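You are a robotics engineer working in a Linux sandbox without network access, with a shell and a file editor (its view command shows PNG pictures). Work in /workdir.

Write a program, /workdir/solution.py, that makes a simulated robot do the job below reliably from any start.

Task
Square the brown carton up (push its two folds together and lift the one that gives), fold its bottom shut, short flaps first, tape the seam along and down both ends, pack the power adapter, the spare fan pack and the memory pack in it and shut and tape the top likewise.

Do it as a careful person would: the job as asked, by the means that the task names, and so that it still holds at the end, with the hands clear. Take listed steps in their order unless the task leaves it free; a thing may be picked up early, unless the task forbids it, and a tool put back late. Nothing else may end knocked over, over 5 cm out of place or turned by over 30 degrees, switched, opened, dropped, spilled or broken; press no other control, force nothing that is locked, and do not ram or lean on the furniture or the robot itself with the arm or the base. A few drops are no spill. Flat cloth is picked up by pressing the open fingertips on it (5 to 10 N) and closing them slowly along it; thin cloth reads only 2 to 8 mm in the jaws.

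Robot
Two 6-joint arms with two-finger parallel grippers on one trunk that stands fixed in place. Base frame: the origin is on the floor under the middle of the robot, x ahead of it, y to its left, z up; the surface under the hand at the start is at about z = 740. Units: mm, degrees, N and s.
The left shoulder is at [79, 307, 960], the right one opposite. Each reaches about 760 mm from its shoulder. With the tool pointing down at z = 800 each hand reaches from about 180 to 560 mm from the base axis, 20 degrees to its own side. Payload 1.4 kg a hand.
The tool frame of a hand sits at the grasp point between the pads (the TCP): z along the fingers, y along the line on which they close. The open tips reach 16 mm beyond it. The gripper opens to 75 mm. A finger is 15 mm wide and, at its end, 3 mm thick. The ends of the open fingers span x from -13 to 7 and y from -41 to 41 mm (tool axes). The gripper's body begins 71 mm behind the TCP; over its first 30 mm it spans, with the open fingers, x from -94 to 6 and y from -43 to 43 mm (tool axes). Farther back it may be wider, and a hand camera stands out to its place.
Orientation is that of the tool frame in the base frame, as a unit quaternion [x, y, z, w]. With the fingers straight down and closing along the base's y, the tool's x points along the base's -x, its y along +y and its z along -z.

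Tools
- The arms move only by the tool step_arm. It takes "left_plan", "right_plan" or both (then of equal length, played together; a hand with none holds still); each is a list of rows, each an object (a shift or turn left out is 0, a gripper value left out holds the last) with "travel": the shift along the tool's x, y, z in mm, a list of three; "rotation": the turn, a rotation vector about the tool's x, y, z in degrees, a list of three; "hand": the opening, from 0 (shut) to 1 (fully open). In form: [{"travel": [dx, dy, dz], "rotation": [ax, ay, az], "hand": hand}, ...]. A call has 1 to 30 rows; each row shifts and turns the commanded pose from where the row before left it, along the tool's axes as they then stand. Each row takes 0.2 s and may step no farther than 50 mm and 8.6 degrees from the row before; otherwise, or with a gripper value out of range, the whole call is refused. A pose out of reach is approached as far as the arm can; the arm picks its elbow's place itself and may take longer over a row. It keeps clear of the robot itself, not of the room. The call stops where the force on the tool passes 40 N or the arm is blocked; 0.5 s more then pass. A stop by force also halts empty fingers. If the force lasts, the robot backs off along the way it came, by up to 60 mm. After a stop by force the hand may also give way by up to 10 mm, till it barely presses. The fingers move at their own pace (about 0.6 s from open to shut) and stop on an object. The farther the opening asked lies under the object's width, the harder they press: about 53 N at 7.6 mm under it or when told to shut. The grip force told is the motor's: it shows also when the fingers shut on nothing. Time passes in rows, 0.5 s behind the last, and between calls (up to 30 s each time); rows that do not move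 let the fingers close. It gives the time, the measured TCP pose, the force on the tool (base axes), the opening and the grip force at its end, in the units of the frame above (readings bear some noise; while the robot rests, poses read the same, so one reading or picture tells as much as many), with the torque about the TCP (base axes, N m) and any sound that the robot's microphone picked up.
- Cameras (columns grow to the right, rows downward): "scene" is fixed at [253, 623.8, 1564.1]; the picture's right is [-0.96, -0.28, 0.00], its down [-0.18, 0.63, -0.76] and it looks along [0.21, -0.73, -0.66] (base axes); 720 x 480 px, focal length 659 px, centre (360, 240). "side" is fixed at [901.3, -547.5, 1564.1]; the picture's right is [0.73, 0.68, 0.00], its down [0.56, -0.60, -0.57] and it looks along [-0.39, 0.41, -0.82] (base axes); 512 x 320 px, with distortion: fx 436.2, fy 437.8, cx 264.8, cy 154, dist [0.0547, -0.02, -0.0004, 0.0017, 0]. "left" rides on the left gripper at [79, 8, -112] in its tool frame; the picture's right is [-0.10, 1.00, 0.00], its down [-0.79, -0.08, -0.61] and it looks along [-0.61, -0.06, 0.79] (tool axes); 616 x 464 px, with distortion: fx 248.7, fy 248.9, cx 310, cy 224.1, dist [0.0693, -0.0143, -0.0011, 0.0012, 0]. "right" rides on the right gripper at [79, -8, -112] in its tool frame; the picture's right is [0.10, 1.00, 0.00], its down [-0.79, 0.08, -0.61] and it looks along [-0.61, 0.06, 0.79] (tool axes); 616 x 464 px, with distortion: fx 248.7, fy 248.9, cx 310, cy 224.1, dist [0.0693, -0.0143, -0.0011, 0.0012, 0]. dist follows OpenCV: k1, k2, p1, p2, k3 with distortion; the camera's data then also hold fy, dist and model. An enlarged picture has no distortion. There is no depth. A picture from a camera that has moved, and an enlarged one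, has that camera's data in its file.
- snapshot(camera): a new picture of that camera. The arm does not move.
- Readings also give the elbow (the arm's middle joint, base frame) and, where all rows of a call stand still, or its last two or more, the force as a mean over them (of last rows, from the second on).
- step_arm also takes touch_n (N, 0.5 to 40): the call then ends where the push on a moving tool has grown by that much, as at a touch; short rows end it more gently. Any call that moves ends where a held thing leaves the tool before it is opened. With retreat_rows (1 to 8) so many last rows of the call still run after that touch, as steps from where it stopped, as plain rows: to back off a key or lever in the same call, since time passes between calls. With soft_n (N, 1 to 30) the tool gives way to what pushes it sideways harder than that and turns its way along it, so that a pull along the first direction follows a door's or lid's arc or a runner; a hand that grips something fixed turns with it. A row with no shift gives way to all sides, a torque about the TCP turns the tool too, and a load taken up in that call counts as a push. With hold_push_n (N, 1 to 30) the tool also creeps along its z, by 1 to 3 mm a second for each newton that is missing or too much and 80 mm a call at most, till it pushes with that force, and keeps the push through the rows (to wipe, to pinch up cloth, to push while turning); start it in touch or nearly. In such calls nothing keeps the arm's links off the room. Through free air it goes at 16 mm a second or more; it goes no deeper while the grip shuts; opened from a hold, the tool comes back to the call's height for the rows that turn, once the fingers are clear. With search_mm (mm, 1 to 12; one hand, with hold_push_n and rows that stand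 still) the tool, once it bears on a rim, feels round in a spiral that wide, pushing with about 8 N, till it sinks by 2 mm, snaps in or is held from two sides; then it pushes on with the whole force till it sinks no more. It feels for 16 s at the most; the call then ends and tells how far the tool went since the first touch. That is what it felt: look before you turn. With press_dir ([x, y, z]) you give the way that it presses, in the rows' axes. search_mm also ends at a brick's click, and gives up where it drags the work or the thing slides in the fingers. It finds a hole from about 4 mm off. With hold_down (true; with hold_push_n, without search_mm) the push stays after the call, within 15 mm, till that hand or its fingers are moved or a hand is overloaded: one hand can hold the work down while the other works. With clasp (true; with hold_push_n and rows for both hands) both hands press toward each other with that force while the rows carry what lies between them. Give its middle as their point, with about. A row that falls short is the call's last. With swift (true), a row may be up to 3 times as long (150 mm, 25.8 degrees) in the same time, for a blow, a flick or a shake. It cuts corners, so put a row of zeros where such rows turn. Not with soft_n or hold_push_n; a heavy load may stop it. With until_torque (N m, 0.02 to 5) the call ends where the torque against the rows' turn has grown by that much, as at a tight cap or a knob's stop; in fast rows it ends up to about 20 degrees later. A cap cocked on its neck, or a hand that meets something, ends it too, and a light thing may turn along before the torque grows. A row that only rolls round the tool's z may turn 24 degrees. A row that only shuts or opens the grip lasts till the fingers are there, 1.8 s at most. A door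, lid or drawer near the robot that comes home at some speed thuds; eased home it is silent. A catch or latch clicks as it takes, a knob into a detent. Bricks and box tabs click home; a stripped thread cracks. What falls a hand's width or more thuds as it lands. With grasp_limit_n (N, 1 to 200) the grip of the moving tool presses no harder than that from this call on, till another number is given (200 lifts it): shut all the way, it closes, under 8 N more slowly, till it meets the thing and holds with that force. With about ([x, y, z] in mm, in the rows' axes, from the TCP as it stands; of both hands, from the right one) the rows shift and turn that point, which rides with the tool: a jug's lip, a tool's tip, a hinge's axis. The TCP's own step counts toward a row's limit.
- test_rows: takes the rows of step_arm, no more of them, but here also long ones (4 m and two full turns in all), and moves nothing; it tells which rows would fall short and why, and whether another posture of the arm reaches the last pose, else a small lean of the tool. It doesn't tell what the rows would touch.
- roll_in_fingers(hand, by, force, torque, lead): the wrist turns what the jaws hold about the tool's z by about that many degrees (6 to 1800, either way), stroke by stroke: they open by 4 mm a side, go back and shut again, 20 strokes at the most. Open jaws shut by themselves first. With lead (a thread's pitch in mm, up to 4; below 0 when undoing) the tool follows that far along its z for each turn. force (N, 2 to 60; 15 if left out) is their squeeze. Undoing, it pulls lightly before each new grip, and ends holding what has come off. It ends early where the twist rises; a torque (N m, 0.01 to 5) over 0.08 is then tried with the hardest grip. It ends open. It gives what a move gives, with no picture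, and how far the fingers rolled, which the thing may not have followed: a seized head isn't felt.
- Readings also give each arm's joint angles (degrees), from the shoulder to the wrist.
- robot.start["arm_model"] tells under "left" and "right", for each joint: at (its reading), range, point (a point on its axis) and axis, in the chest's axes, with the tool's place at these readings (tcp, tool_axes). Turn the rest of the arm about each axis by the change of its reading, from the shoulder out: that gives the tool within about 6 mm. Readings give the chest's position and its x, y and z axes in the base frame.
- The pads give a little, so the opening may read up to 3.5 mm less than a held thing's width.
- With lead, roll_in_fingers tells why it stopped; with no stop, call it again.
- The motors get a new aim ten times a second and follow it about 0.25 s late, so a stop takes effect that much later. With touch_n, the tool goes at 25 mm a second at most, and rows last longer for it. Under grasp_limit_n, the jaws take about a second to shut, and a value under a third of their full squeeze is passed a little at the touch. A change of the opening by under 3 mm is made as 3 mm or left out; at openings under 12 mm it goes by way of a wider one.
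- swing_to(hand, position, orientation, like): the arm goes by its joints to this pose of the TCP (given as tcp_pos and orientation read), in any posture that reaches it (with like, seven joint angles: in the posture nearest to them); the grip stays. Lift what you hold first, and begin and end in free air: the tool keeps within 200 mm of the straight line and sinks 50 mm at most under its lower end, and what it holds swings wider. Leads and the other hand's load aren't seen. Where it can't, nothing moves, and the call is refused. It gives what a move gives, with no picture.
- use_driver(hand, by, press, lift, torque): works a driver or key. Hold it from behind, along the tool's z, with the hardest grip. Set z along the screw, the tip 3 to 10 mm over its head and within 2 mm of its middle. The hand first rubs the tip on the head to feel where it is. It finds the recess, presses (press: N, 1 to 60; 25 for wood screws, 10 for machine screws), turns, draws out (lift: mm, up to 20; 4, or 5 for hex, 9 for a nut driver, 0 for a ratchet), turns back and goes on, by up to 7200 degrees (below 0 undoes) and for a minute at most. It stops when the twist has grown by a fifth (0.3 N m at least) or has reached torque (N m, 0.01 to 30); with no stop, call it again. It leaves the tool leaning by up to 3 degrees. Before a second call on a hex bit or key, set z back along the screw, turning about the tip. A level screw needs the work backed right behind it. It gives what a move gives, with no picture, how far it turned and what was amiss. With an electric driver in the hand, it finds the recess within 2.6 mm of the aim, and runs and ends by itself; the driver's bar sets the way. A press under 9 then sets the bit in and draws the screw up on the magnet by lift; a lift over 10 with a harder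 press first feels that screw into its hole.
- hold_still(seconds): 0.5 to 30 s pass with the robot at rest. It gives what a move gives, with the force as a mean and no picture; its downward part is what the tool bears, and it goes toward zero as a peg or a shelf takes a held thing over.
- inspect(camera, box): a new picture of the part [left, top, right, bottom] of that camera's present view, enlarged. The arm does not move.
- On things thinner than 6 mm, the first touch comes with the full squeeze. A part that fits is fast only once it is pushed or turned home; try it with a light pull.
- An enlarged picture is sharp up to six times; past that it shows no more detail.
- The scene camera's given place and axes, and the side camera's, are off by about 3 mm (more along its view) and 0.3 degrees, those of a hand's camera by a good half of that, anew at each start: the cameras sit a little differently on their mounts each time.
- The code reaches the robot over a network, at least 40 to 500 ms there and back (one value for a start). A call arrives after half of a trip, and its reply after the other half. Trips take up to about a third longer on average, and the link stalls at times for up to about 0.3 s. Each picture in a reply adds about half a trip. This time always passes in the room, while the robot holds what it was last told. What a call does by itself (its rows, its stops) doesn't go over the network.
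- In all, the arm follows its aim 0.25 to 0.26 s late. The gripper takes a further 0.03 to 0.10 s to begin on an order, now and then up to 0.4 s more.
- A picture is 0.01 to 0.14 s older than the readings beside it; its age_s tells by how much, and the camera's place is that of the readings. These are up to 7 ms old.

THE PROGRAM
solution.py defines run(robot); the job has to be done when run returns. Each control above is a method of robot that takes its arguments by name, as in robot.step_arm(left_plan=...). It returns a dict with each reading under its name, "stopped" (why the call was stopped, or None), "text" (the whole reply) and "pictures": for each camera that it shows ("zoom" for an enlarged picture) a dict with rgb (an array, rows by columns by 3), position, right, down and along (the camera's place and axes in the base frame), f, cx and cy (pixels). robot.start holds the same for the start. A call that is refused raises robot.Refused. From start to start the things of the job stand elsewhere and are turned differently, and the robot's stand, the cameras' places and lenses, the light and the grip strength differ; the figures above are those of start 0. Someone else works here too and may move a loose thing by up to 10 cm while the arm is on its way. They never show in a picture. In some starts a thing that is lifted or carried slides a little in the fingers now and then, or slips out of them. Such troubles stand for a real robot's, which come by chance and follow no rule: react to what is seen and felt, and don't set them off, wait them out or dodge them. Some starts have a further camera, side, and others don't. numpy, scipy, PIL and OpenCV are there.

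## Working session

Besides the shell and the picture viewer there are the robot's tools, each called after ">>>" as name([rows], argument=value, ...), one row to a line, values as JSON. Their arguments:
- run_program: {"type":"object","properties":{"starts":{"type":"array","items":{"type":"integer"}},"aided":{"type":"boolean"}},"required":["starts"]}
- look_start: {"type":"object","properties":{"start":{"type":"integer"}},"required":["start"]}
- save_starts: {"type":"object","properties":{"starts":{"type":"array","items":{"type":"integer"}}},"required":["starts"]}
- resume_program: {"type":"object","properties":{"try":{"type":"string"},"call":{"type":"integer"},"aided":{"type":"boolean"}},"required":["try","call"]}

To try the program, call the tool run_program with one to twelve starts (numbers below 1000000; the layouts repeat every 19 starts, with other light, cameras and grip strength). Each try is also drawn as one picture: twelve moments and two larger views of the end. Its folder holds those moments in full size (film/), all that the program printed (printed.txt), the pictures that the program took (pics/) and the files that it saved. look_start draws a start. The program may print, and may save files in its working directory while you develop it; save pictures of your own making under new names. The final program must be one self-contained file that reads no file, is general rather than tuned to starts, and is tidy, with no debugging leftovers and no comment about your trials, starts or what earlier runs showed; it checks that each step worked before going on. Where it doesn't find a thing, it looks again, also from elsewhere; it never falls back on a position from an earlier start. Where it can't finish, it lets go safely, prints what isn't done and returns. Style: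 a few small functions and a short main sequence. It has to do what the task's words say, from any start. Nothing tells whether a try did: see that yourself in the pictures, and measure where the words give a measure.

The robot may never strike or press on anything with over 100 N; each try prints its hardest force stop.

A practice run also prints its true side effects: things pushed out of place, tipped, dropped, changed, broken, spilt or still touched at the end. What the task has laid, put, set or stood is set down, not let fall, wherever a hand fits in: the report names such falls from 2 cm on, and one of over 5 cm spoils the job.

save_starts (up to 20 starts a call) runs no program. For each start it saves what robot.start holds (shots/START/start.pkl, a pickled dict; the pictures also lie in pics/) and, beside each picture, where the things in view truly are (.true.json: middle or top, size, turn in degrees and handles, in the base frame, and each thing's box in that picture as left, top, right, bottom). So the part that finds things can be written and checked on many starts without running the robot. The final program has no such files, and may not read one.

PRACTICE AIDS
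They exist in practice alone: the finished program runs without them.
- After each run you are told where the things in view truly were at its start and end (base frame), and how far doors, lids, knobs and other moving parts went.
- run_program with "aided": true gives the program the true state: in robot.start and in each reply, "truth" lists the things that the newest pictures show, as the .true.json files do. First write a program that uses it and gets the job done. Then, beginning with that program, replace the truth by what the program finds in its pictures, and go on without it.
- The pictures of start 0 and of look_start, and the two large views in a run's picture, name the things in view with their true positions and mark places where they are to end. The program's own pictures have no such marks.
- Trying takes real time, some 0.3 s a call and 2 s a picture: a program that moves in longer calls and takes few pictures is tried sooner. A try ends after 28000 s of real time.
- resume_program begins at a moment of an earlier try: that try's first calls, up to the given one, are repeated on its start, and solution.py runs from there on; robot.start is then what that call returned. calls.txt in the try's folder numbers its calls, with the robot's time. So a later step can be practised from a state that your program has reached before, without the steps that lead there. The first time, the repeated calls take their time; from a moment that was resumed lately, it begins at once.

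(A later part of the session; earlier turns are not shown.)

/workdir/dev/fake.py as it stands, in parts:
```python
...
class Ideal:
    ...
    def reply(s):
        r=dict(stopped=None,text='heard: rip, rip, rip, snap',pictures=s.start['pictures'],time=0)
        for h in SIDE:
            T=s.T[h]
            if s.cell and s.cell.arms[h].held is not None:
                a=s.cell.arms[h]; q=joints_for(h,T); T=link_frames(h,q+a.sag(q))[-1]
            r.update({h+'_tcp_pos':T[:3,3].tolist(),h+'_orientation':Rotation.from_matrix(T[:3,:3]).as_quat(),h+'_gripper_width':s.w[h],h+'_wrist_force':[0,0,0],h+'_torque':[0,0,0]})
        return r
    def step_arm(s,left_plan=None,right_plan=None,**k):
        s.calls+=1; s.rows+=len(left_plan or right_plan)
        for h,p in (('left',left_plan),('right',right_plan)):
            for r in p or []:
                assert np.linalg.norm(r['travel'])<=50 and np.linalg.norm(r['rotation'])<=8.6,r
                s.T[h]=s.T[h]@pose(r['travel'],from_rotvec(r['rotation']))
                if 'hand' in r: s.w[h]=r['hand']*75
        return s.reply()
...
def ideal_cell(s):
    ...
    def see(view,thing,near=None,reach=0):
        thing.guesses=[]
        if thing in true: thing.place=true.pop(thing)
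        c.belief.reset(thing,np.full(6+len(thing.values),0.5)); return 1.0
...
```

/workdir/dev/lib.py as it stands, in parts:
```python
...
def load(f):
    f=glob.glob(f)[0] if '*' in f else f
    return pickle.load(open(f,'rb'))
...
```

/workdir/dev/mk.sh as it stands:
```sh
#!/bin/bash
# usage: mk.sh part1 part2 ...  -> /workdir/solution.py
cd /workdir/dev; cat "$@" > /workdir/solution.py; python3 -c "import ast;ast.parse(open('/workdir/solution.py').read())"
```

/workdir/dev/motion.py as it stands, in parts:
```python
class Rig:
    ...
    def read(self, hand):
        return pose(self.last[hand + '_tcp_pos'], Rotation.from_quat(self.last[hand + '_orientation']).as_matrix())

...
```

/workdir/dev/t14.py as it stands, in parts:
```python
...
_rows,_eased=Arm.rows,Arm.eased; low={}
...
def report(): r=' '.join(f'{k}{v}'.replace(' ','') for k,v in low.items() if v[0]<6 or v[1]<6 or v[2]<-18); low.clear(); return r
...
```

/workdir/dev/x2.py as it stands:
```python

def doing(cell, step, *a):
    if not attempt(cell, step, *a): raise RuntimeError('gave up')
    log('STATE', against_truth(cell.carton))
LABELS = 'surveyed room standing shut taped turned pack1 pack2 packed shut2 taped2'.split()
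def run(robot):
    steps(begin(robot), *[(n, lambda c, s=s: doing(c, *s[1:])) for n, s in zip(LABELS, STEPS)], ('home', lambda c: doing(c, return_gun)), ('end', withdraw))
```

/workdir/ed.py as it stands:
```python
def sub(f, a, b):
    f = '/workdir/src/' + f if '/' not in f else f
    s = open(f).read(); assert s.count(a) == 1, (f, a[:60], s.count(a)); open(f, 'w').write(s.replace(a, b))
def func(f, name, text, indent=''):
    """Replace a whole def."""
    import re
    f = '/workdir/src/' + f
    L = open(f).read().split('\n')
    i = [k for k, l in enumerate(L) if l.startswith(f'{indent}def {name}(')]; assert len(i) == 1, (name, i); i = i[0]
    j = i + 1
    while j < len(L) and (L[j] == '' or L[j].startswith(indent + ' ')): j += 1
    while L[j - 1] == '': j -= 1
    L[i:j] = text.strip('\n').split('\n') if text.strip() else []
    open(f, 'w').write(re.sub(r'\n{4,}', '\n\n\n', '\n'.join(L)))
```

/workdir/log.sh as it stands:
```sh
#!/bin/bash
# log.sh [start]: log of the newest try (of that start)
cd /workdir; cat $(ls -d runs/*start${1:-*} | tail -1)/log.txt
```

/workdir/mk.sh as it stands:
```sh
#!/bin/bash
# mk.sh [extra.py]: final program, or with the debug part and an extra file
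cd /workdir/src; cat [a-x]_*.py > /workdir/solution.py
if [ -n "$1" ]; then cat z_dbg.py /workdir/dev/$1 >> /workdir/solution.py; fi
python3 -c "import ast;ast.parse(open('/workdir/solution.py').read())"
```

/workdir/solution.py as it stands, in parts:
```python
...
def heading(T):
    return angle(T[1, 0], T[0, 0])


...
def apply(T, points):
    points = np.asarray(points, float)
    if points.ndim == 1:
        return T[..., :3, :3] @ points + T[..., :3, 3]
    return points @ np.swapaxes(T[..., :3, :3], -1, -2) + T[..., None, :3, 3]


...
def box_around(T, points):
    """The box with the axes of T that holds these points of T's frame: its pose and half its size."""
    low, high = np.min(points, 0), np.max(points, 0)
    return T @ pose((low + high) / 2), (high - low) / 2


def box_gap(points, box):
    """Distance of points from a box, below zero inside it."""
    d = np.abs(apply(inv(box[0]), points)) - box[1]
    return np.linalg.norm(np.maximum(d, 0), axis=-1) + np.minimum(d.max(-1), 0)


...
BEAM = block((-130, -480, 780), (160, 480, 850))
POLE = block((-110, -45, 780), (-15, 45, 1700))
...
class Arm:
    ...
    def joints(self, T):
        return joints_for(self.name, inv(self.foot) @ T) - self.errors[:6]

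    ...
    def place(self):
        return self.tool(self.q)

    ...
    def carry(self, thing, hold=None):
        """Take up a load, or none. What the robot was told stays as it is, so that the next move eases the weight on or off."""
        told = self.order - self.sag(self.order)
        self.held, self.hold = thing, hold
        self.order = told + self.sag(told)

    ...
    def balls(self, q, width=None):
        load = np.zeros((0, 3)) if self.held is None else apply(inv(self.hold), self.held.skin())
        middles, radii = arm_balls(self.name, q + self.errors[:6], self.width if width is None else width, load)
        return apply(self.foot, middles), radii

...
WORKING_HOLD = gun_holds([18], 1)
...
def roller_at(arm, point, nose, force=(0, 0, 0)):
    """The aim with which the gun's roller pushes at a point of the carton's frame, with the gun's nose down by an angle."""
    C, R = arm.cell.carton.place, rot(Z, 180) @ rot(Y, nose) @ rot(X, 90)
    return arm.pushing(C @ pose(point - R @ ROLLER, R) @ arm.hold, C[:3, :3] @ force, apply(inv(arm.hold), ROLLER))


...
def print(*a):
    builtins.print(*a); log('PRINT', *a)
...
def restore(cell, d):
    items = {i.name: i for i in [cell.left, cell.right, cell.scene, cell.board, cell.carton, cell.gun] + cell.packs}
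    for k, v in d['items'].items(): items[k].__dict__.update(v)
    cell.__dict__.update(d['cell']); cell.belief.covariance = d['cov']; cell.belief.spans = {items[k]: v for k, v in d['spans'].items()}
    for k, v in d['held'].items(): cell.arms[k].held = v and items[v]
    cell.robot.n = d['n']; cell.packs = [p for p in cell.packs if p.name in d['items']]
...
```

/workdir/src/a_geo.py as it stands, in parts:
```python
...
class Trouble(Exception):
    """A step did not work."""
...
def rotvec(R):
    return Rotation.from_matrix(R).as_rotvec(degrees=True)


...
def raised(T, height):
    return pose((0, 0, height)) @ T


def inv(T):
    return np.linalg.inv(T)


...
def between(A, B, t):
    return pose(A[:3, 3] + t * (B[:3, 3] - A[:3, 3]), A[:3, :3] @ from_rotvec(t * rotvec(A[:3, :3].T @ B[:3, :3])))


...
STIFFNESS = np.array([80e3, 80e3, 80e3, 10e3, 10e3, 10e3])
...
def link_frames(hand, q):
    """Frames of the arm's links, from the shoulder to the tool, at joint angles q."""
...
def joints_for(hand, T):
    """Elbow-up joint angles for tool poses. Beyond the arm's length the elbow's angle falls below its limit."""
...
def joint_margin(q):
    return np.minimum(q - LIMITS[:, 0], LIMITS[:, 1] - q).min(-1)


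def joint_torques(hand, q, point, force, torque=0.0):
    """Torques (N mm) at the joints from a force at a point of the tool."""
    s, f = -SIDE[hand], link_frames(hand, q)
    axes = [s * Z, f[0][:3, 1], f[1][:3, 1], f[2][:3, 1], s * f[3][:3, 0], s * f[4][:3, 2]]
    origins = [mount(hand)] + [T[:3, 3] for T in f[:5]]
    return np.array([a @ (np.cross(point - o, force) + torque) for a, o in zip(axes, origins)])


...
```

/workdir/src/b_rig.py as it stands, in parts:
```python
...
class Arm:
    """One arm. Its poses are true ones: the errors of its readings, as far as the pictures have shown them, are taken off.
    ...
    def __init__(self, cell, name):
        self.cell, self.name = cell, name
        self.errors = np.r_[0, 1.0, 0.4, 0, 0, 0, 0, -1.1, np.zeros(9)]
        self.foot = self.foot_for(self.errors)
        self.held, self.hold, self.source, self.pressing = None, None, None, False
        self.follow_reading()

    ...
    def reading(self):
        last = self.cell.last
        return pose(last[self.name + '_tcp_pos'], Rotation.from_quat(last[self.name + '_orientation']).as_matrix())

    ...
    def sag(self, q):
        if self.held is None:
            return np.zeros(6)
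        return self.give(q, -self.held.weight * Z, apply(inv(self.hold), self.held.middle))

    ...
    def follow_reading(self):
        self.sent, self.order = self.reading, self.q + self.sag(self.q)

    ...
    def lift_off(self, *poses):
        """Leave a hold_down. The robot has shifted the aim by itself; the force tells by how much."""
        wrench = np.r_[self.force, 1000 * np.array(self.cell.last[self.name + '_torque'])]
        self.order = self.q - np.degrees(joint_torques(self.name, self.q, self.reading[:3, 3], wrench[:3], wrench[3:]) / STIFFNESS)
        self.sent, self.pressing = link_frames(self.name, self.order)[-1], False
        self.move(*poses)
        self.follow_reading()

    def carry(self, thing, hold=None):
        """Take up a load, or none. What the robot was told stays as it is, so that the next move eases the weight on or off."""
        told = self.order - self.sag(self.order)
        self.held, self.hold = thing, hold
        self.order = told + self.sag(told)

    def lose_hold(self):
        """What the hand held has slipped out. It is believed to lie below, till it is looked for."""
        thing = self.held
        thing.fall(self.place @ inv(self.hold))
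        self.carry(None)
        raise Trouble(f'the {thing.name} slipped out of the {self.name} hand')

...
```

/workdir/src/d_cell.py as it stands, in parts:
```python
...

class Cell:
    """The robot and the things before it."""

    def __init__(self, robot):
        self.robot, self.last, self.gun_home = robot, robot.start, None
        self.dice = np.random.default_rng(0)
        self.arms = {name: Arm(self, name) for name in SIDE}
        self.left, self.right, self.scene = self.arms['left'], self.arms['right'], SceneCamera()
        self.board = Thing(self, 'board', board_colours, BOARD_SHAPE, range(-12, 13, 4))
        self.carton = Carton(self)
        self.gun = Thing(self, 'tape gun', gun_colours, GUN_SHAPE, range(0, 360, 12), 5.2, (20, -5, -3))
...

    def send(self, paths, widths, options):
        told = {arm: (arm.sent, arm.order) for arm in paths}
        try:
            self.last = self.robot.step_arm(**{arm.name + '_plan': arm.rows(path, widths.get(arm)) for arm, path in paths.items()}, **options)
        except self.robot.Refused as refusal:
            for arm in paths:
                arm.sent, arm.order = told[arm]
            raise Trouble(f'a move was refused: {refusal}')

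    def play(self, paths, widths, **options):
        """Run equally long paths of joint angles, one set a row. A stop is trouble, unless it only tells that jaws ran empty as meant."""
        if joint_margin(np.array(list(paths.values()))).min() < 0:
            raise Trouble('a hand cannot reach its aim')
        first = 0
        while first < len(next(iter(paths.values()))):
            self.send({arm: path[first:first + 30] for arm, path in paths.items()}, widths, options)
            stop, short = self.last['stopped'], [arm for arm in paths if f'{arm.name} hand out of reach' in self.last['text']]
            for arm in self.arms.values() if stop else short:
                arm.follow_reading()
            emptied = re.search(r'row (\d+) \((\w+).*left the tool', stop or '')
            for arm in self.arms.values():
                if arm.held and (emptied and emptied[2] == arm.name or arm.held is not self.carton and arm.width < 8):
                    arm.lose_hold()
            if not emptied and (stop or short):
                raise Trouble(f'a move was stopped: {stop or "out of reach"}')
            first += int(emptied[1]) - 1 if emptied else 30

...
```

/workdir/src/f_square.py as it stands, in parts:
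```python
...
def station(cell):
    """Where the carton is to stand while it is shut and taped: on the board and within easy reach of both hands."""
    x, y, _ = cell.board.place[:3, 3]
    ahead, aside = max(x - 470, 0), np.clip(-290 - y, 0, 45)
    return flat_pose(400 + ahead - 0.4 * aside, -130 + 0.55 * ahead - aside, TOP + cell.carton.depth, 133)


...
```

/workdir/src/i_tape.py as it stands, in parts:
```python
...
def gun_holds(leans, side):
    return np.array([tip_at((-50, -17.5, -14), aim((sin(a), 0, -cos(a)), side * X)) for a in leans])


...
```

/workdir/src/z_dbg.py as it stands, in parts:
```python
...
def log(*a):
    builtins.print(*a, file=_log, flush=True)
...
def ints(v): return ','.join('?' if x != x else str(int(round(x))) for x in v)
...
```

```bash
cd /workdir; cat > dev/x4.py <<'EOF'
def run(robot):
    def show(r, tag):
        log(tag, ints(r['right_tcp_pos']), ints(r['left_tcp_pos']), r['stopped'], '|', ' / '.join(l for l in r['text'].split('\n') if 'reach' in l or 'command' in l)[:330])
    def go(d, n, hand='right'):
        return robot.step_arm(**{hand + '_plan': [{'travel': list(np.array(d) / n)}] * n})
    show(robot.start, 'start')
    show(go((0, 0, -400), 16), 'up 400')
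    show(go((0, 0, 0), 2), 'stay')
    show(go((0, 0, 100), 5), 'down 100')
    show(go((0, 0, 100), 5), 'down 100')
    r = go((0, 0, 0), 1); z = r['right_tcp_pos'][2] - 1000
    show(go((0, 0, z), 10), 'to 1000')
    show(go((0, 290, 0), 12), 'left 290')
    show(go((250, 0, 0), 20), 'toward pole 250')
    show(go((0, 0, 0), 2), 'stay')
    show(go((-100, 0, 0), 5), 'back 100')
    show(go((-100, 0, 0), 5), 'back 100')
EOF
./mk.sh x4.py
```

```text
(no output)
```

>>> run_program(starts=[10], aided=true)

```text
start 10: the program ran to its end; ended at 20 s after 11 calls; force stops 0; side effects: none; picture: runs/080_start10/film.png
truly, at the start (base frame, mm): brown carton middle [430.0, -205.0, 750.0], turned -90.0 degrees; power adapter middle [500.0, -30.0, 763.0], turned -175.0 degrees; brown carton inside top [390.0, -205.0, 826.0], turned -90.0 degrees; spare fan pack middle [318.0, -42.0, 761.0], turned -43.0 degrees; memory pack middle [596.0, 96.0, 758.0], turned -84.0 degrees; brown carton back bottom flap middle [346.0, -355.0, 759.0], turned to 0.0 degrees (shut 90.0, open 0.0); brown carton front bottom flap middle [346.0, -205.0, 750.0], turned to 0.0 degrees (shut 90.0, open 0.0); brown carton left bottom flap middle [350.0, -170.0, 756.0], turned to 0.0 degrees (shut 90.0, open 0.0); brown carton right bottom flap middle [350.0, -390.0, 752.0], turned to -0.0 degrees (shut 90.0, open 0.0); brown carton back wall middle [430.0, -355.0, 759.0], turned to 178.0 degrees (shut 90.0, open 0.0); brown carton left wall middle [430.0, -170.0, 756.0], turned to 2.0 degrees (shut 90.0, open 0.0); brown carton right wall middle [430.0, -390.0, 752.0], turned to 2.0 degrees (shut 90.0, open 0.0); grey work board middle [460.0, -280.0, 744.0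], turned -90.0 degrees; brown carton back top flap middle [514.0, -355.0, 759.0], turned to 0.0 degrees (shut 90.0, open 0.0); brown carton front top flap middle [514.0, -205.0, 750.0], turned to 0.0 degrees (shut 90.0, open 0.0); brown carton left top flap middle [510.0, -170.0, 756.0], turned to 0.0 degrees (shut 90.0, open 0.0)
truly, at the end (base frame, mm): brown carton middle [430.0, -205.0, 750.0], turned -90.0 degrees; power adapter middle [500.0, -30.0, 763.0], turned -175.0 degrees; brown carton inside top [390.0, -205.0, 826.0], turned -90.0 degrees; spare fan pack middle [318.0, -42.0, 761.0], turned -43.0 degrees; memory pack middle [596.0, 96.0, 758.0], turned -84.0 degrees; brown carton left bottom flap middle [350.0, -170.0, 756.0], turned to 0.0 degrees (shut 90.0, open 0.0); brown carton left wall middle [430.0, -170.0, 756.0], turned to 2.0 degrees (shut 90.0, open 0.0); brown carton front bottom flap middle [346.0, -205.0, 750.0], turned to 0.0 degrees (shut 90.0, open 0.0); brown carton left top flap middle [510.0, -170.0, 756.0], turned to 0.0 degrees (shut 90.0, open 0.0); brown carton front top flap middle [514.0, -205.0, 750.0], turned to 0.0 degrees (shut 90.0, open 0.0); grey work board middle [460.0, -280.0, 744.0], turned -90.0 degrees; brown carton back bottom flap middle [346.0, -355.0, 759.0], turned to 0.0 degrees (shut 90.0, open 0.0); brown carton back wall middle [430.0, -355.0, 759.0], turned to 178.0 degrees (shut 90.0, open 0.0)
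truly, parts that move: brown carton back bottom flap turns from 90 (shut) to 0 (open) degrees: 0 at the start, 0 to 0 on the way, 0 at the end; brown carton front bottom flap turns from 90 (shut) to 0 (open) degrees: 0 at the start, 0 to 0 on the way, 0 at the end; brown carton left bottom flap turns from 90 (shut) to 0 (open) degrees: 0 at the start, 0 to 0 on the way, 0 at the end; brown carton right bottom flap turns from 90 (shut) to 0 (open) degrees: -0 at the start, -0 to -0 on the way, -0 at the end; brown carton back wall turns from 90 (shut) to 0 (open) degrees: 178 at the start, 178 to 178 on the way, 178 at the end; brown carton left wall turns from 90 (shut) to 0 (open) degrees: 2 at the start, 2 to 2 on the way, 2 at the end; brown carton right wall turns from 90 (shut) to 0 (open) degrees: 2 at the start, 2 to 2 on the way, 2 at the end; brown carton back top flap turns from 90 (shut) to 0 (open) degrees: 0 at the start, 0 to 0 on the way, 0 at the end
```

```bash
cd /workdir; ./log.sh 10
```

```text
start 285,-272,981 299,400,959 None | 
up 400 282,-272,1035 299,400,959 None | right hand out of reach, approached as far as the arm can: row 3 (row 3: joint 4 at its end (1 is at the shoulder); short by 20.0 mm and 0.0 degrees)
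stay 282,-272,1035 299,400,959 None | 
down 100 286,-271,940 299,400,959 None | 
down 100 290,-271,838 299,400,959 None | 
to 1000 286,-272,994 299,400,959 None | 
left 290 284,7,999 299,400,959 None | right hand out of reach, approached as far as the arm can: row 12 (row 12: joint 4 at its end (1 is at the shoulder); short by 11.0 mm and 0.0 degrees)
toward pole 250 88,7,995 299,400,959 None | right hand out of reach, approached as far as the arm can: row 17 (row 17: the arm would meet the robot's body; short by 13.0 mm and 0.0 degrees)
stay 88,7,995 299,400,959 None | 
back 100 188,7,995 299,400,959 None | 
back 100 290,7,998 299,400,959 None | 
```

```bash
cd /workdir; cat > /tmp/e1.py <<'EOF'
exec(open('/workdir/ed.py').read())
func('b_rig.py', 'follow_reading', '''
    def was_told(self, T):
        """Note the aim that the robot has for this arm, in terms of its readings."""
        q = joints_for(self.name, T)
        self.sent, self.order = T, q + self.sag(q)
''', '    ')
func('b_rig.py', 'rows', '''
    def aims(self, path):
        """The poses to tell the robot for a path of joint angles, beginning with the one that it has."""
        return np.array([self.sent] + [link_frames(self.name, q - self.sag(q))[-1] for q in path])
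''', '    ')
s = open('/workdir/src/b_rig.py').read()
s = s.replace('self.follow_reading()', 'self.was_told(self.reading)')
s = s.replace('''        self.order = self.q - np.degrees(joint_torques(self.name, self.q, self.reading[:3, 3], wrench[:3], wrench[3:]) / STIFFNESS)
        self.sent, self.pressing = link_frames(self.name, self.order)[-1], False
''', '''        bend = np.degrees(joint_torques(self.name, self.q, self.reading[:3, 3], wrench[:3], wrench[3:]) / STIFFNESS)
        self.was_told(link_frames(self.name, self.q - bend)[-1])
        self.pressing = False
''')
s = s.replace('''        told = self.order - self.sag(self.order)
        self.held, self.hold = thing, hold
        self.order = told + self.sag(told)
''', '''        self.held, self.hold = thing, hold
        self.was_told(self.sent)
''')
s += '''

def plan_for(aims, width):
    rows = [{'travel': step[:3, 3].tolist(), 'rotation': rotvec(step[:3, :3]).tolist()} for step in inv(aims[:-1]) @ aims[1:]]
    if width is not None:
        rows[0]['hand'] = float(np.clip(width / 75, 0, 1))
    return rows
'''
open('/workdir/src/b_rig.py', 'w').write(s)
func('d_cell.py', 'send', '''
    def send(self, paths, widths, options):
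        """One call of the robot. It ends at a row that falls short, and after a stop both arms aim at where they are."""
        aims = {arm: arm.aims(path) for arm, path in paths.items()}
        try:
            self.last = self.robot.step_arm(**{arm.name + '_plan': plan_for(aims[arm], widths.get(arm)) for arm in aims}, **options)
        except self.robot.Refused as refusal:
            raise Trouble(f'a move was refused: {refusal}')
        short = {name: (int(row), float(lack)) for name, row, lack in re.findall(FELL_SHORT, self.last['text'])}
        row = min([row for row, _ in short.values()], default=-1)
        for arm, T in aims.items():
            share = short[arm.name][1] / (math.dist(T[row, :3, 3], T[row - 1, :3, 3]) + 0.01) if arm.name in short else 0
            arm.was_told(between(T[row], T[row - 1], min(share, 1)))
        for arm in self.arms.values() if self.last['stopped'] else ():
            arm.was_told(arm.reading)
        return self.last['stopped'] or ('out of reach' if short else '')
''', '    ')
func('d_cell.py', 'play', '''
    def play(self, paths, widths, **options):
        """Run equally long paths of joint angles, one set a row. A stop is trouble, unless it only tells that jaws ran empty as meant."""
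        if joint_margin(np.array(list(paths.values()))).min() < 0:
            raise Trouble('a hand cannot reach its aim')
        first = 0
        while first < len(next(iter(paths.values()))):
            stop = self.send({arm: path[first:first + 30] for arm, path in paths.items()}, widths, options)
            emptied = re.search(RAN_EMPTY, stop)
            for arm in self.arms.values():
                if arm.held and (emptied and emptied[2] == arm.name or arm.held is not self.carton and arm.width < 8):
                    arm.lose_hold()
            if stop and not emptied:
                raise Trouble(f'a move was stopped: {stop}')
            first += int(emptied[1]) - 1 if emptied else 30
''', '    ')
sub('d_cell.py', '''

class Cell:''', '''FELL_SHORT = r'(\\w+) hand out of reach.*?row (\\d+).*?short by ([\\d.]+) mm'
RAN_EMPTY = r'row (\\d+) \\((\\w+).*left the tool'


class Cell:''')
EOF
python3 /tmp/e1.py; grep -n "follow_reading\|\.rows(" -r src dev/t14.py dev/replay.py; cat dev/t14.py; grep -h "out of reach" runs/*/log.txt | grep -v TROUBLE | sed 's/.*\] //' | cut -c1-260 | sort | uniq -c | sort -rn | head -20
```

```text
"""t14.py [layouts]: whole job on the ideal robot; least joint margin, clearance and most easing per function"""
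import sys; args=sys.argv[1:]; sys.argv=['x']
exec(open('/workdir/dev/t9.py').read().split('_parking=parking')[0])
tape_shows=lambda a:True; check_hold=lambda a:0
Arm.lift_off=lambda s,*p:(setattr(s,'pressing',False),s.move(*p))
_rows,_eased=Arm.rows,Arm.eased; low={}
FN=('lay_tape','hold_long_flaps','tip_over','recentre','stand_up','fold_short','crease_left_flap','fold_long','fold_long_flaps','push_folds')
def where():
    st=[f.name for f in traceback.extract_stack()]; n=[x for x in st if x in FN]
    return n[-1][:9]+'2'*('stand_up' in n and 'turn_over' in st) if n else None,'go' in st
def note(k,i,v): a=low.setdefault(k,[99,99,99]); a[i]=min(a[i],int(v))
def rows(self,path,width):
    n,go=where()
    if n and not go and not (self.held is self.cell.carton):
        note(n+self.name[0].upper(),0,joint_margin(path).min())
        note(n+self.name[0].upper(),1,self.clearance(path,boxes=self.cell.obstacles(but=[self.cell.carton,self.cell.gun])[n=='push_fold':]).min())
    return _rows(self,path,width)
def eased(self,T,*a,**k):
    E=_eased(self,T,*a,**k); n,_=where()
    if n: note(n+self.name[0].upper(),2,-np.linalg.norm(nudge_between(T,E)[3:]))
    return E
Arm.rows,Arm.eased=rows,eased
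def report(): r=' '.join(f'{k}{v}'.replace(' ','') for k,v in low.items() if v[0]<6 or v[1]<6 or v[2]<-18); low.clear(); return r
_park=park
def park(p):
    r=_park(p); p.cell.parks+=p.name[0]+('' if p.cell.carton.lies else "'") if r else '-'; return r
def one(s):
    c=ideal_cell(s); c.parks=''
    try:
        for name,f,*a in STEPS: f(c,*a)
        return_gun(c); return f'{s} OK {c.robot.rows} {c.parks} '+report()
    except Trouble as e: return f'{s} {e} {[(f.name,f.lineno) for f in traceback.extract_tb(e.__traceback__)[1:5]]} '+report()
if __name__=='__main__':
    import multiprocessing as mp
    with mp.Pool(2) as p:
        for r in p.imap(one,list(map(int,args)) if args else range(19)): print(r)
     10 PRINT Trouble: a move was stopped: out of reach.
      6 right hand out of reach, approached as far as the arm can: row 1 (row 1: the arm would meet the other arm; short by 10.0 mm and 2.0 degrees)
      5 or "out of reach"}')
      4     raise Trouble(f'a move was stopped: {stop or "out of reach"}')
      3 <run_path>.Trouble: a move was stopped: out of reach
      2 left hand out of reach, approached as far as the arm can: row 1 (row 1: the arm would meet the other arm; short by 12.0 mm and 0.0 degrees)
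      2 ["left hand out of reach, approached as far as the arm can: row 1 (row 1: the arm would meet the robot's body; short by 10.0 mm and 3.0 degrees)"]
      1 w 21.8 ['left hand out of reach, approached as far as the arm can: row 4 (row 4: the arm would meet the other arm; short by 6.0 mm and 0.0 degrees)', 'stops so far: 2']
      1 up 400 282,-272,1035 299,400,959 None | right hand out of reach, approached as far as the arm can: row 3 (row 3: joint 4 at its end (1 is at the shoulder); short by 20.0 mm and 0.0 degrees)
      1 toward pole 250 88,7,995 299,400,959 None | right hand out of reach, approached as far as the arm can: row 17 (row 17: the arm would meet the robot's body; short by 13.0 mm and 0.0 degrees)
      1 right hand out of reach, approached as far as the arm can: row 9 (row 9: the arm would meet the robot's body; short by 3.0 mm and 7.0 degrees)
      1 right hand out of reach, approached as far as the arm can: row 8 (row 8: joint 6 at its end (1 is at the shoulder); short by 7.0 mm and 6.0 degrees)
      1 right hand out of reach, approached as far as the arm can: row 6 (row 6: the arm would meet the other arm; short by 4.0 mm and 1.0 degrees) / the right upper arm leant on something, up to 6 N
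      1 right hand out of reach, approached as far as the arm can: row 5 (row 5: the arm would meet the robot's body; short by 3.0 mm and 5.0 degrees)
      1 right hand out of reach, approached as far as the arm can: row 27 (row 27: the arm would meet the other arm; short by 5.0 mm and 0.0 degrees)
      1 right hand out of reach, approached as far as the arm can: row 16 (row 16: the arm would meet the robot's body; short by 6.0 mm and 7.0 degrees)
      1 right hand out of reach, approached as far as the arm can: row 13 (row 13: the arm would meet the robot's body; short by 5.0 mm and 1.0 degrees)
      1 right hand out of reach, approached as far as the arm can: row 10 (row 10: the arm would meet the robot's body; short by 5.0 mm and 1.0 degrees)
      1 right hand out of reach, approached as far as the arm can: row 1 (row 1: the arm would meet the robot's body; short by 31.0 mm and 6.0 degrees)
      1 right hand out of reach, approached as far as the arm can: row 1 (row 1: the arm would meet the robot's body; short by 30.0 mm and 4.0 degrees)
```

```bash
cd /workdir; ./mk.sh x2.py; cat dev/t9.py | head -60; cat > dev/t18.py <<'EOF'
import sys, os; args = sys.argv[1:]; os.chdir('/tmp')
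exec(open('/workdir/solution.py').read())
class R:
    def __init__(s, d): s.start = d['cell']['last']; s.n = 0
d = pickle.load(open(f'/workdir/runs/{args[0]}/cp_shut.pkl', 'rb'))
cell = Cell(R(d)); restore(cell, d); arm = cell.right
arm.carry(cell.gun, WORKING_HOLD[0])
builtins.print(cell.carton.place[:3, 3], heading(cell.carton.place), cell.board.place[:3, 3])
for x, z, nose in ((65,58,53),(95,58,50),(108,58,46),(136,44,40),(133,30,30),(133,30,24),(122,30,24),(122,10,24),(123,-21,24),(123,-21,42),(123,-21,60),(160,-18,58),(170,110,60)):
    T = roller_at(arm, (x, 0, z), nose); q = arm.joints(T)
    m, r = arm.balls(q, 22); o = []
    for P in (BEAM, POLE):
        g = box_gap(m, box_around(np.eye(4), P)) - r; o.append(f'{g.min():.0f}@{g.argmin()}:{ints(m[g.argmin()])}')
    builtins.print(x, z, nose, 'tcp', ints(T[:3, 3]), 'cam', ints(apply(T, (79, 0, -112))), 'q', ints(q), *o, len(m))
EOF
python3 dev/t18.py 077_start10
```

```text
exec(open('/workdir/dev/fake.py').read())
log=lambda *a:0; ints=lambda v:''; tape_shows=lambda a:0; lies_inside=lambda p:True
import traceback,sys
Arm.pushing=lambda s,T,f,p=None:T
_take=take
def take(arm,thing,ch,width,thickness,force):
    arm.cell.robot.thick=thickness
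    try: _take(arm,thing,ch,width,thickness,force)
    finally: pass
_sa=Ideal.step_arm
def sa(s,**k):
    r=_sa(s,**k)
    for h in SIDE:
        if 'grasp_limit_n' in k and k.get(h+'_plan') and s.w[h]==0: s.w[h]=getattr(s,'thick',3); s.thick=3
    return s.reply()
Ideal.step_arm=sa
_parking=parking
_park=park
def park(p):
    T=_parking(p.cell.left,p); a='L'
    if T is None: T=_parking(p.cell.right,p); a='R'
    print(a,' ',p.name[:3],'way' if in_the_way(p,p.place)>0 else 'reach',*p.place[:2,3].round().astype(int),round(heading(p.place)),'->',*(['NONE'] if T is None else [*T[:2,3].round().astype(int),round(heading(T))]),end=';'); return _park(p)
for s in (map(int,sys.argv[1:]) if sys.argv[1:] else range(19)):
    c=ideal_cell(s); t0=time.time()
    try:
        survey(c); make_room(c); rest(c.left)
        print(' |',end='')
        c.carton.place=station(c); c.carton.place[2,3]=UPRIGHT; c.carton.values=np.r_[0,np.zeros(4),np.full(4,90.)]
        pack_all(c); print(' OK',s)
    except Trouble as e: print(s,e,[(f.name,f.lineno) for f in traceback.extract_tb(e.__traceback__)[1:5]])
[ 402.  -121.9  867.2] 133.46189539438404 [ 461.2 -282.3  748. ]
65 58 53 tcp 293,-8,1101 cam 215,-116,1069 q 71,-22,126,2,125,-28 186@65:333,-84,918 114@93:138,-100,1188 100
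95 58 50 tcp 266,20,1096 cam 189,-89,1066 q 79,-17,124,1,133,-27 167@65:313,-63,917 82@93:113,-70,1181 100
108 58 46 tcp 249,38,1089 cam 173,-72,1060 q 84,-13,123,-1,139,-29 159@65:304,-54,917 63@93:96,-48,1170 100
136 44 40 tcp 218,70,1062 cam 145,-42,1036 q 91,-3,122,-7,147,-31 136@65:286,-34,902 31@92:64,23,1122 100
133 30 30 tcp 204,86,1023 cam 133,-30,1003 q 95,7,125,-21,153,-41 129@49:223,29,963 10@92:43,45,1070 100
133 30 24 tcp 195,95,1006 cam 126,-22,990 q 96,12,125,-29,156,-48 117@49:219,34,952 0@92:32,57,1044 100
122 30 24 tcp 203,87,1006 cam 133,-30,990 q 95,11,127,-30,155,-49 119@33:133,66,969 6@92:39,49,1044 100
122 10 24 tcp 203,87,986 cam 133,-30,970 q 95,14,129,-35,155,-49 99@33:133,66,949 6@92:39,49,1024 100
123 -21 24 tcp 202,87,955 cam 133,-30,939 q 95,19,131,-43,155,-49 68@33:133,67,918 6@92:39,50,993 100
123 -21 42 tcp 231,57,1001 cam 157,-55,975 q 89,-1,134,-23,144,-31 104@41:172,-55,954 44@93:77,-26,1078 100
123 -21 60 tcp 268,18,1032 cam 187,-87,997 q 76,-17,136,-11,128,-18 130@41:197,-82,974 94@93:123,-81,1126 100
160 -18 58 tcp 239,49,1033 cam 158,-57,998 q 84,-10,131,-10,136,-16 106@63:266,-14,851 63@93:96,-48,1127 100
170 110 60 tcp 236,52,1163 cam 155,-53,1128 q 84,-11,101,21,135,-14 156@67:265,-12,965 62@93:95,-47,1259 100
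```

```bash
cd /workdir; python3 - <<'EOF'
s=open('dev/t14.py').read()
s=s.replace("_rows,_eased=Arm.rows,Arm.eased","_rows,_eased=Arm.aims,Arm.eased").replace("def rows(self,path,width):","def rows(self,path):").replace("return _rows(self,path,width)","return _rows(self,path)").replace("Arm.rows,Arm.eased=rows,eased","Arm.aims,Arm.eased=rows,eased")
s=s.replace("def report():","import os\nexec(os.environ.get('VAR',''))\nLIM=int(os.environ.get('LIM',6))\ndef report():").replace("v[0]<6 or v[1]<6","v[0]<6 or v[1]<LIM")
open('dev/t14.py','w').write(s)
EOF
cat dev/fake.py; nproc; time OMP_NUM_THREADS=1 LIM=15 python3 dev/t14.py
```

```text
"""Ideal robot and ideal looks for reach and clearance checks."""
exec(open('/workdir/dev/lib.py').read())
class Ideal:
    Refused=RuntimeError
    def __init__(s,start):
        s.start=start; s.T={h:pose(start[h+'_tcp_pos'],Rotation.from_quat(start[h+'_orientation']).as_matrix()) for h in SIDE}; s.w={h:75 for h in SIDE}; s.rows=s.calls=s.pics=0; s.cell=None
    def reply(s):
        r=dict(stopped=None,text='heard: rip, rip, rip, snap',pictures=s.start['pictures'],time=0)
        for h in SIDE:
            T=s.T[h]
            if s.cell and s.cell.arms[h].held is not None:
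                a=s.cell.arms[h]; q=joints_for(h,T); T=link_frames(h,q+a.sag(q))[-1]
            r.update({h+'_tcp_pos':T[:3,3].tolist(),h+'_orientation':Rotation.from_matrix(T[:3,:3]).as_quat(),h+'_gripper_width':s.w[h],h+'_wrist_force':[0,0,0],h+'_torque':[0,0,0]})
        return r
    def step_arm(s,left_plan=None,right_plan=None,**k):
        s.calls+=1; s.rows+=len(left_plan or right_plan)
        for h,p in (('left',left_plan),('right',right_plan)):
            for r in p or []:
                assert np.linalg.norm(r['travel'])<=50 and np.linalg.norm(r['rotation'])<=8.6,r
                s.T[h]=s.T[h]@pose(r['travel'],from_rotvec(r['rotation']))
                if 'hand' in r: s.w[h]=r['hand']*75
        return s.reply()
    def snapshot(s,camera): s.pics+=1; return s.reply()
    def hold_still(s,seconds): return s.reply()
def ideal_cell(s):
    st=load(f'/workdir/shots/{s}/start.pkl'); r=Ideal(st); c=Cell(r); r.cell=c; T=things(s)
    b=np.array(T['grey work board']['centre'],float); t=T.get('brown carton',{'centre':b+(-30,75,0),'yaw':-90})
    true={c.board:flat_pose(b[0],b[1],TOP,0),c.gun:flat_pose(b[0]-4,b[1]-308,777,6),
          c.carton:flat_pose(*t['centre'][:2],TOP,t['yaw']+90)@pose((0,0,3.5),LYING)@pose((-75,-2.6,0))}
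    for p in c.packs:
        t=T[{'fan pack':'spare fan pack'}.get(p.name,p.name)]; true[p]=lying_at(p,*t['centre'][:2],t['yaw']+90)
    def see(view,thing,near=None,reach=0):
        thing.guesses=[]
        if thing in true: thing.place=true.pop(thing)
        c.belief.reset(thing,np.full(6+len(thing.values),0.5)); return 1.0
    c.see=see; c.prepared=lambda e,p:None
    return c
2
0 OK 3243 fpm push_foldL[50,12,0] lay_tapeR[26,9,99]
1 OK 3093 p push_foldL[46,12,0] lay_tapeR[21,0,99]
2 OK 3080 fp push_foldL[32,0,0] stand_upL[12,3,99] lay_tapeR[21,0,99]
3 OK 3194 fpm push_foldL[45,0,0] stand_upL[15,11,99] lay_tapeR[26,9,99]
4 OK 3168 fp push_foldL[46,0,0] lay_tapeR[21,0,99]
5 OK 3168 fpm push_foldL[46,0,0] lay_tapeR[25,9,99]
6 OK 3309 fpm push_foldL[57,12,0] lay_tapeR[17,-16,99]
7 OK 3027 f push_foldL[29,12,0] stand_upL[13,4,99] lay_tapeR[21,0,99]
8 OK 3332 fpmf lay_tapeR[17,-16,99]
9 OK 3249 fpm push_foldL[32,12,0] fold_shorR[11,64,-23] crease_leR[11,49,-24] fold_longR[13,51,-19] lay_tapeR[31,2,99] tip_overR[11,69,-20]
10 OK 3255 fpm push_foldL[52,12,0] lay_tapeR[21,0,99]
11 OK 3154 fp stand_upL[14,6,99] lay_tapeR[21,0,99]
12 OK 3091 p lay_tapeR[21,0,99]
13 OK 3099 fm push_foldL[46,6,0] lay_tapeR[25,9,99]
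14 OK 3206 fpm push_foldL[49,12,0] crease_leR[11,49,-20] lay_tapeR[27,9,99]
15 OK 3085 f push_foldL[47,0,0] lay_tapeR[21,0,99]
16 OK 3287 fpmf fold_shorR[11,65,-22] crease_leR[11,49,-22] fold_longR[12,51,-19] lay_tapeR[31,3,99] tip_overR[11,76,-20]
17 OK 3083 f lay_tapeR[21,0,99]
18 OK 3105 f lay_tapeR[21,0,99]
real	2m3.177s
user	3m54.731s
sys	0m1.731s
```

```bash
cd /workdir; cat dev/lib.py | head -20; cat > dev/t19.py <<'EOF'
exec(open('/workdir/dev/fake.py').read())
LEGS=[(-175,40,96),(-150,-18,96),(-123,43,96),(-104,66,80),(-55,58,66),(95,58,50),(136,44,40),(133,30,24),(122,30,24),(123,-21,24),(123,-21,60),(160,-18,58),(170,110,60)]
rows={}
for s in range(19):
    c=ideal_cell(s)
    for t in (c.board,c.gun): c.see(None,t)
    c.carton.values[0]=0; c.carton.place=station(c); arm=c.right; g=c.gun.place
    c.last=c.robot.reply()
    o=f'{s} board {c.board.place[0,3]:.0f},{c.board.place[1,3]:.0f} st {c.carton.place[0,3]:.0f},{c.carton.place[1,3]:.0f} '
    for lean in (18,12,6,0):
        h=gun_holds([lean],1)[0]; arm.carry(None); c.gun.place=g
        pick=min(joint_margin(arm.joints(g@h)),joint_margin(arm.joints(raised(g@h,60))))
        arm.carry(c.gun,h); jm=[];cl=[]
        for fl in (0,1):
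            c.carton.place[2,3]=869-74*fl
            q=arm.joints(np.array([roller_at(arm,(x,0,z if not fl else max(z,-6)),n) for x,z,n in LEGS]))
            m,r=arm.balls(q,22); jm.append(joint_margin(q).min())
            cl.append(min((box_gap(m,box_around(np.eye(4),P))-r).min() for P in (BEAM,POLE)))
        o+=f'| {lean}: pick {pick:.0f} j {min(jm):.0f} c {cl[0]:.0f},{cl[1]:.0f} '
    print(o)
EOF
OMP_NUM_THREADS=1 python3 dev/t19.py
```

```text
import glob
for _f in sorted(glob.glob('/workdir/src/[a-x]_*.py')): exec(compile(open(_f).read(),_f,'exec'))
import pickle,json,time
from PIL import Image
np.set_printoptions(precision=1, suppress=True, linewidth=220)
def load(f):
    f=glob.glob(f)[0] if '*' in f else f
    return pickle.load(open(f,'rb'))
def save(im,f='/workdir/v/a.png'): Image.fromarray(np.asarray(im).astype(np.uint8)).save(f)
def sheet(ims,cols=3,scale=1,f='/workdir/v/a.png'):
    ims=[cv2.resize(i,(int(616*scale),int(464*scale)),interpolation=cv2.INTER_AREA) for i in ims]
    ims+=[0*ims[0]]*(-len(ims)%cols); save(np.vstack([np.hstack(ims[k:k+cols]) for k in range(0,len(ims),cols)]),f)
def things(s):
    d={}
    for k in (s%19,s%19+19):
        for f in glob.glob(f'/workdir/shots/{k}/pics/*.true.json'):
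            for t in json.load(open(f))['things']: d.setdefault(t['name'],t)
    return d
class Fake:
    def __init__(s,start): s.start=start
0 board 504,-280 st 434,-111 | 18: pick -10 j 26 c 31,13 | 12: pick -11 j 17 c 34,11 | 6: pick -12 j 6 c 39,6 | 0: pick -14 j -3 c 45,1 
1 board 460,-180 st 400,-130 | 18: pick -16 j 21 c -1,-1 | 12: pick -17 j 17 c 2,2 | 6: pick -19 j 4 c 8,4 | 0: pick -21 j -7 c 16,1 
2 board 360,-130 st 400,-130 | 18: pick -8 j 21 c -1,-1 | 12: pick -11 j 17 c 2,2 | 6: pick -14 j 4 c 8,4 | 0: pick -17 j -7 c 16,1 
3 board 506,-149 st 436,-110 | 18: pick -24 j 27 c 33,14 | 12: pick -25 j 17 c 36,11 | 6: pick -27 j 6 c 40,6 | 0: pick -28 j -3 c 46,1 
4 board 460,-180 st 400,-130 | 18: pick -16 j 21 c -1,-1 | 12: pick -17 j 17 c 2,2 | 6: pick -19 j 4 c 8,4 | 0: pick -21 j -7 c 16,1 
5 board 499,-182 st 429,-114 | 18: pick -20 j 26 c 27,11 | 12: pick -21 j 17 c 30,9 | 6: pick -22 j 6 c 35,6 | 0: pick -24 j -4 c 42,1 
6 board 410,-330 st 384,-170 | 18: pick 5 j 18 c -18,-18 | 12: pick 3 j 13 c -14,-14 | 6: pick 1 j -2 c -8,-8 | 0: pick -1 j -15 c -0,-0 
7 board 402,-121 st 400,-130 | 18: pick -17 j 21 c -1,-1 | 12: pick -19 j 17 c 2,2 | 6: pick -21 j 4 c 8,4 | 0: pick -23 j -7 c 16,1 
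8 board 410,-330 st 384,-170 | 18: pick 5 j 18 c -18,-18 | 12: pick 3 j 13 c -14,-14 | 6: pick 1 j -2 c -8,-8 | 0: pick -1 j -15 c -0,-0 
9 board 556,-258 st 486,-83 | 18: pick -16 j 31 c 67,31 | 12: pick -17 j 20 c 71,32 | 6: pick -18 j 11 c 76,25 | 0: pick -20 j 3 c 76,17 
10 board 460,-280 st 400,-130 | 18: pick -5 j 21 c -1,-1 | 12: pick -6 j 17 c 2,2 | 6: pick -8 j 4 c 8,4 | 0: pick -10 j -7 c 16,1 
11 board 460,-180 st 400,-130 | 18: pick -16 j 21 c -1,-1 | 12: pick -17 j 17 c 2,2 | 6: pick -19 j 4 c 8,4 | 0: pick -21 j -7 c 16,1 
12 board 449,-248 st 400,-130 | 18: pick -7 j 21 c -1,-1 | 12: pick -8 j 17 c 2,2 | 6: pick -10 j 4 c 8,4 | 0: pick -12 j -7 c 16,1 
13 board 497,-183 st 427,-115 | 18: pick -19 j 25 c 25,11 | 12: pick -20 j 17 c 29,8 | 6: pick -22 j 6 c 33,6 | 0: pick -23 j -4 c 40,1 
14 board 510,-230 st 440,-108 | 18: pick -15 j 27 c 36,16 | 12: pick -16 j 18 c 39,11 | 6: pick -17 j 7 c 43,6 | 0: pick -19 j -3 c 49,1 
15 board 405,-204 st 400,-130 | 18: pick -6 j 21 c -1,-1 | 12: pick -7 j 17 c 2,2 | 6: pick -10 j 4 c 8,4 | 0: pick -12 j -7 c 16,1 
16 board 554,-230 st 484,-84 | 18: pick -19 j 31 c 66,30 | 12: pick -20 j 20 c 71,32 | 6: pick -21 j 11 c 75,25 | 0: pick -22 j 3 c 75,17 
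17 board 410,-230 st 400,-130 | 18: pick -3 j 21 c -1,-1 | 12: pick -5 j 17 c 2,2 | 6: pick -7 j 4 c 8,4 | 0: pick -10 j -7 c 16,1 
18 board 460,-180 st 400,-130 | 18: pick -16 j 21 c -1,-1 | 12: pick -17 j 17 c 2,2 | 6: pick -19 j 4 c 8,4 | 0: pick -21 j -7 c 16,1 
```

```bash
cd /workdir; grep -l "meet the robot's body" runs/0[5-7]*/log.txt; for r in 074_start8 072_start8 072_start7; do echo == $r; grep -n "TROUBLE\|CHECKPOINT\|HOLD\|out of reach" runs/$r/log.txt | cut -c1-150 | head -14; done; awk '/CHECKPOINT shut /{f=1} f' runs/074_start8/log.txt | grep -v "heard: rip" | head -42 | cut -c1-120
```

```text
runs/056_start15/log.txt
runs/056_start2/log.txt
runs/056_start6/log.txt
runs/058_start0/log.txt
runs/070_start9/log.txt
runs/071_start9/log.txt
runs/074_start2/log.txt
runs/077_start10/log.txt
== 074_start8
31:CHECKPOINT surveyed 33 t 72.0
73:CHECKPOINT room 84 t 170.6
96:HOLD carton 0,0,-1 -2,-1,0
104:CHECKPOINT standing 123 t 264.5
146:CHECKPOINT shut 173 t 379.8
159:HOLD tape gun 3,-1,-3 1,0,0
172:TROUBLE the tape gun slipped out of the right hand < lose_hold roll lay_tape tape
190:TROUBLE the tape gun is not found < find take_gun tape doing steps
207:TROUBLE the tape gun is not found < find take_gun tape doing steps
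224:TROUBLE the tape gun is not found < find take_gun tape doing steps
241:TROUBLE the tape gun is not found < find take_gun tape doing steps
== 072_start8
30:CHECKPOINT surveyed 32 t 71.7
70:CHECKPOINT room 82 t 163.2
94:CHECKPOINT standing 114 t 249.8
== 072_start7
27:CHECKPOINT surveyed 29 t 58.4
40:CHECKPOINT room 44 t 82.2
63:CHECKPOINT standing 73 t 156.1
113:CHECKPOINT shut 133 t 281.8
197:    raise Trouble(f'a move was stopped: {stop or "out of reach"}')
CHECKPOINT shut 173 t 379.8
see69 right tape gun 0.83/180 d0.9 err 2,-4,0 0.0
see70 scene tape gun NO
see71 right tape gun 0.99/194 d0.7 err 2,-4,1 -0.0
[181] r -351,357,-66 F0,-1,0 w55 | 384,-166,869 y133 t0 0,?,?,?,?
[182] r -353,358,-103 F-2,0,0 w55 | 384,-166,869 y133 t0 0,?,?,?,?
[183] r -351,356,-103 F1,-1,1 w22 | 384,-166,869 y133 t0 0,?,?,?,?
[184] r -495,223,-73 F-4,0,-5 w22 | 384,-166,869 y133 t0 0,?,?,?,?
[185] r -494,224,-28 F-2,0,-4 w22 | 
see72 scene carton 0.97/84 d3.6 err 1,0,-1,0 T 0,92,87,53,48 E 0,90,85,54,49
see73 left carton 0.85/209 d1.8 err 1,-1,-1,0 T 0,92,87,53,48 E 0,90,85,54,49
see74 right carton NO
see75 right tape gun 0.92/131 d5.1 err 2,-1,1 -3.6
HOLD tape gun 3,-1,-3 1,0,0
[193] l 70,1,69 F3,-1,3 w72 | 384,-166,869 y133 t0 0,92,88,64,62
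[194] l 70,1,56 F0,0,6 w41 | 384,-166,869 y133 t0 0,92,89,81,80
[195] l 70,2,45 F5,-1,15 w41 | 385,-166,869 y133 t0 0,92,90,90,90
[196] r -157,-2,-16 F-4,0,-3 w22 | 385,-167,869 y133 t0 0,92,90,90,90
[197] r -144,-2,-15 F-2,-2,-3 w22 | 385,-167,869 y133 t0 0,92,90,90,90
[198] r -124,0,-15 F-2,0,-5 w22 | 385,-167,869 y133 t0 0,92,90,90,90
[199] r -123,2,15 F-3,1,-7 w22 | 385,-167,869 y133 t0 0,92,90,90,90
[200] r -123,1,40 F-4,0,-6 w22 | 385,-167,869 y133 t0 0,92,90,90,90
[201] r -129,-3,53 F4,1,-6 w22 | 385,-168,869 y133 t0 0,92,90,90,90
      [202] heard: snap / stopped in row 4 (right hand): the held thing left the tool; the commanded pose is now the mea
TROUBLE the tape gun slipped out of the right hand < lose_hold roll lay_tape tape
[202] r -170,-15,282 F-3,-1,1 | 385,-168,869 y133 t0 0,92,90,90,90
PRINT Trouble: the tape gun slipped out of the right hand.
[203] l 80,-1,125 F-2,-1,0 w42 | 385,-168,869 y133 t0 0,92,87,53,52
[204] r -170,9,347 F2,0,-2 | 385,-168,869 y133 t0 0,92,87,53,52
see76 left carton 0.92/181 d2.7 err 0,-3,-1,0 T 0,92,87,53,52 E 0,90,85,53,50
see77 right tape gun NO
see78 right tape gun NO
see79 scene tape gun NO
see80 right tape gun NO
see81 right tape gun NO
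see82 scene tape gun NO
see83 right tape gun NO
see84 right tape gun NO
see85 scene tape gun NO
see86 right tape gun NO
see87 right tape gun NO
see88 scene tape gun NO
```

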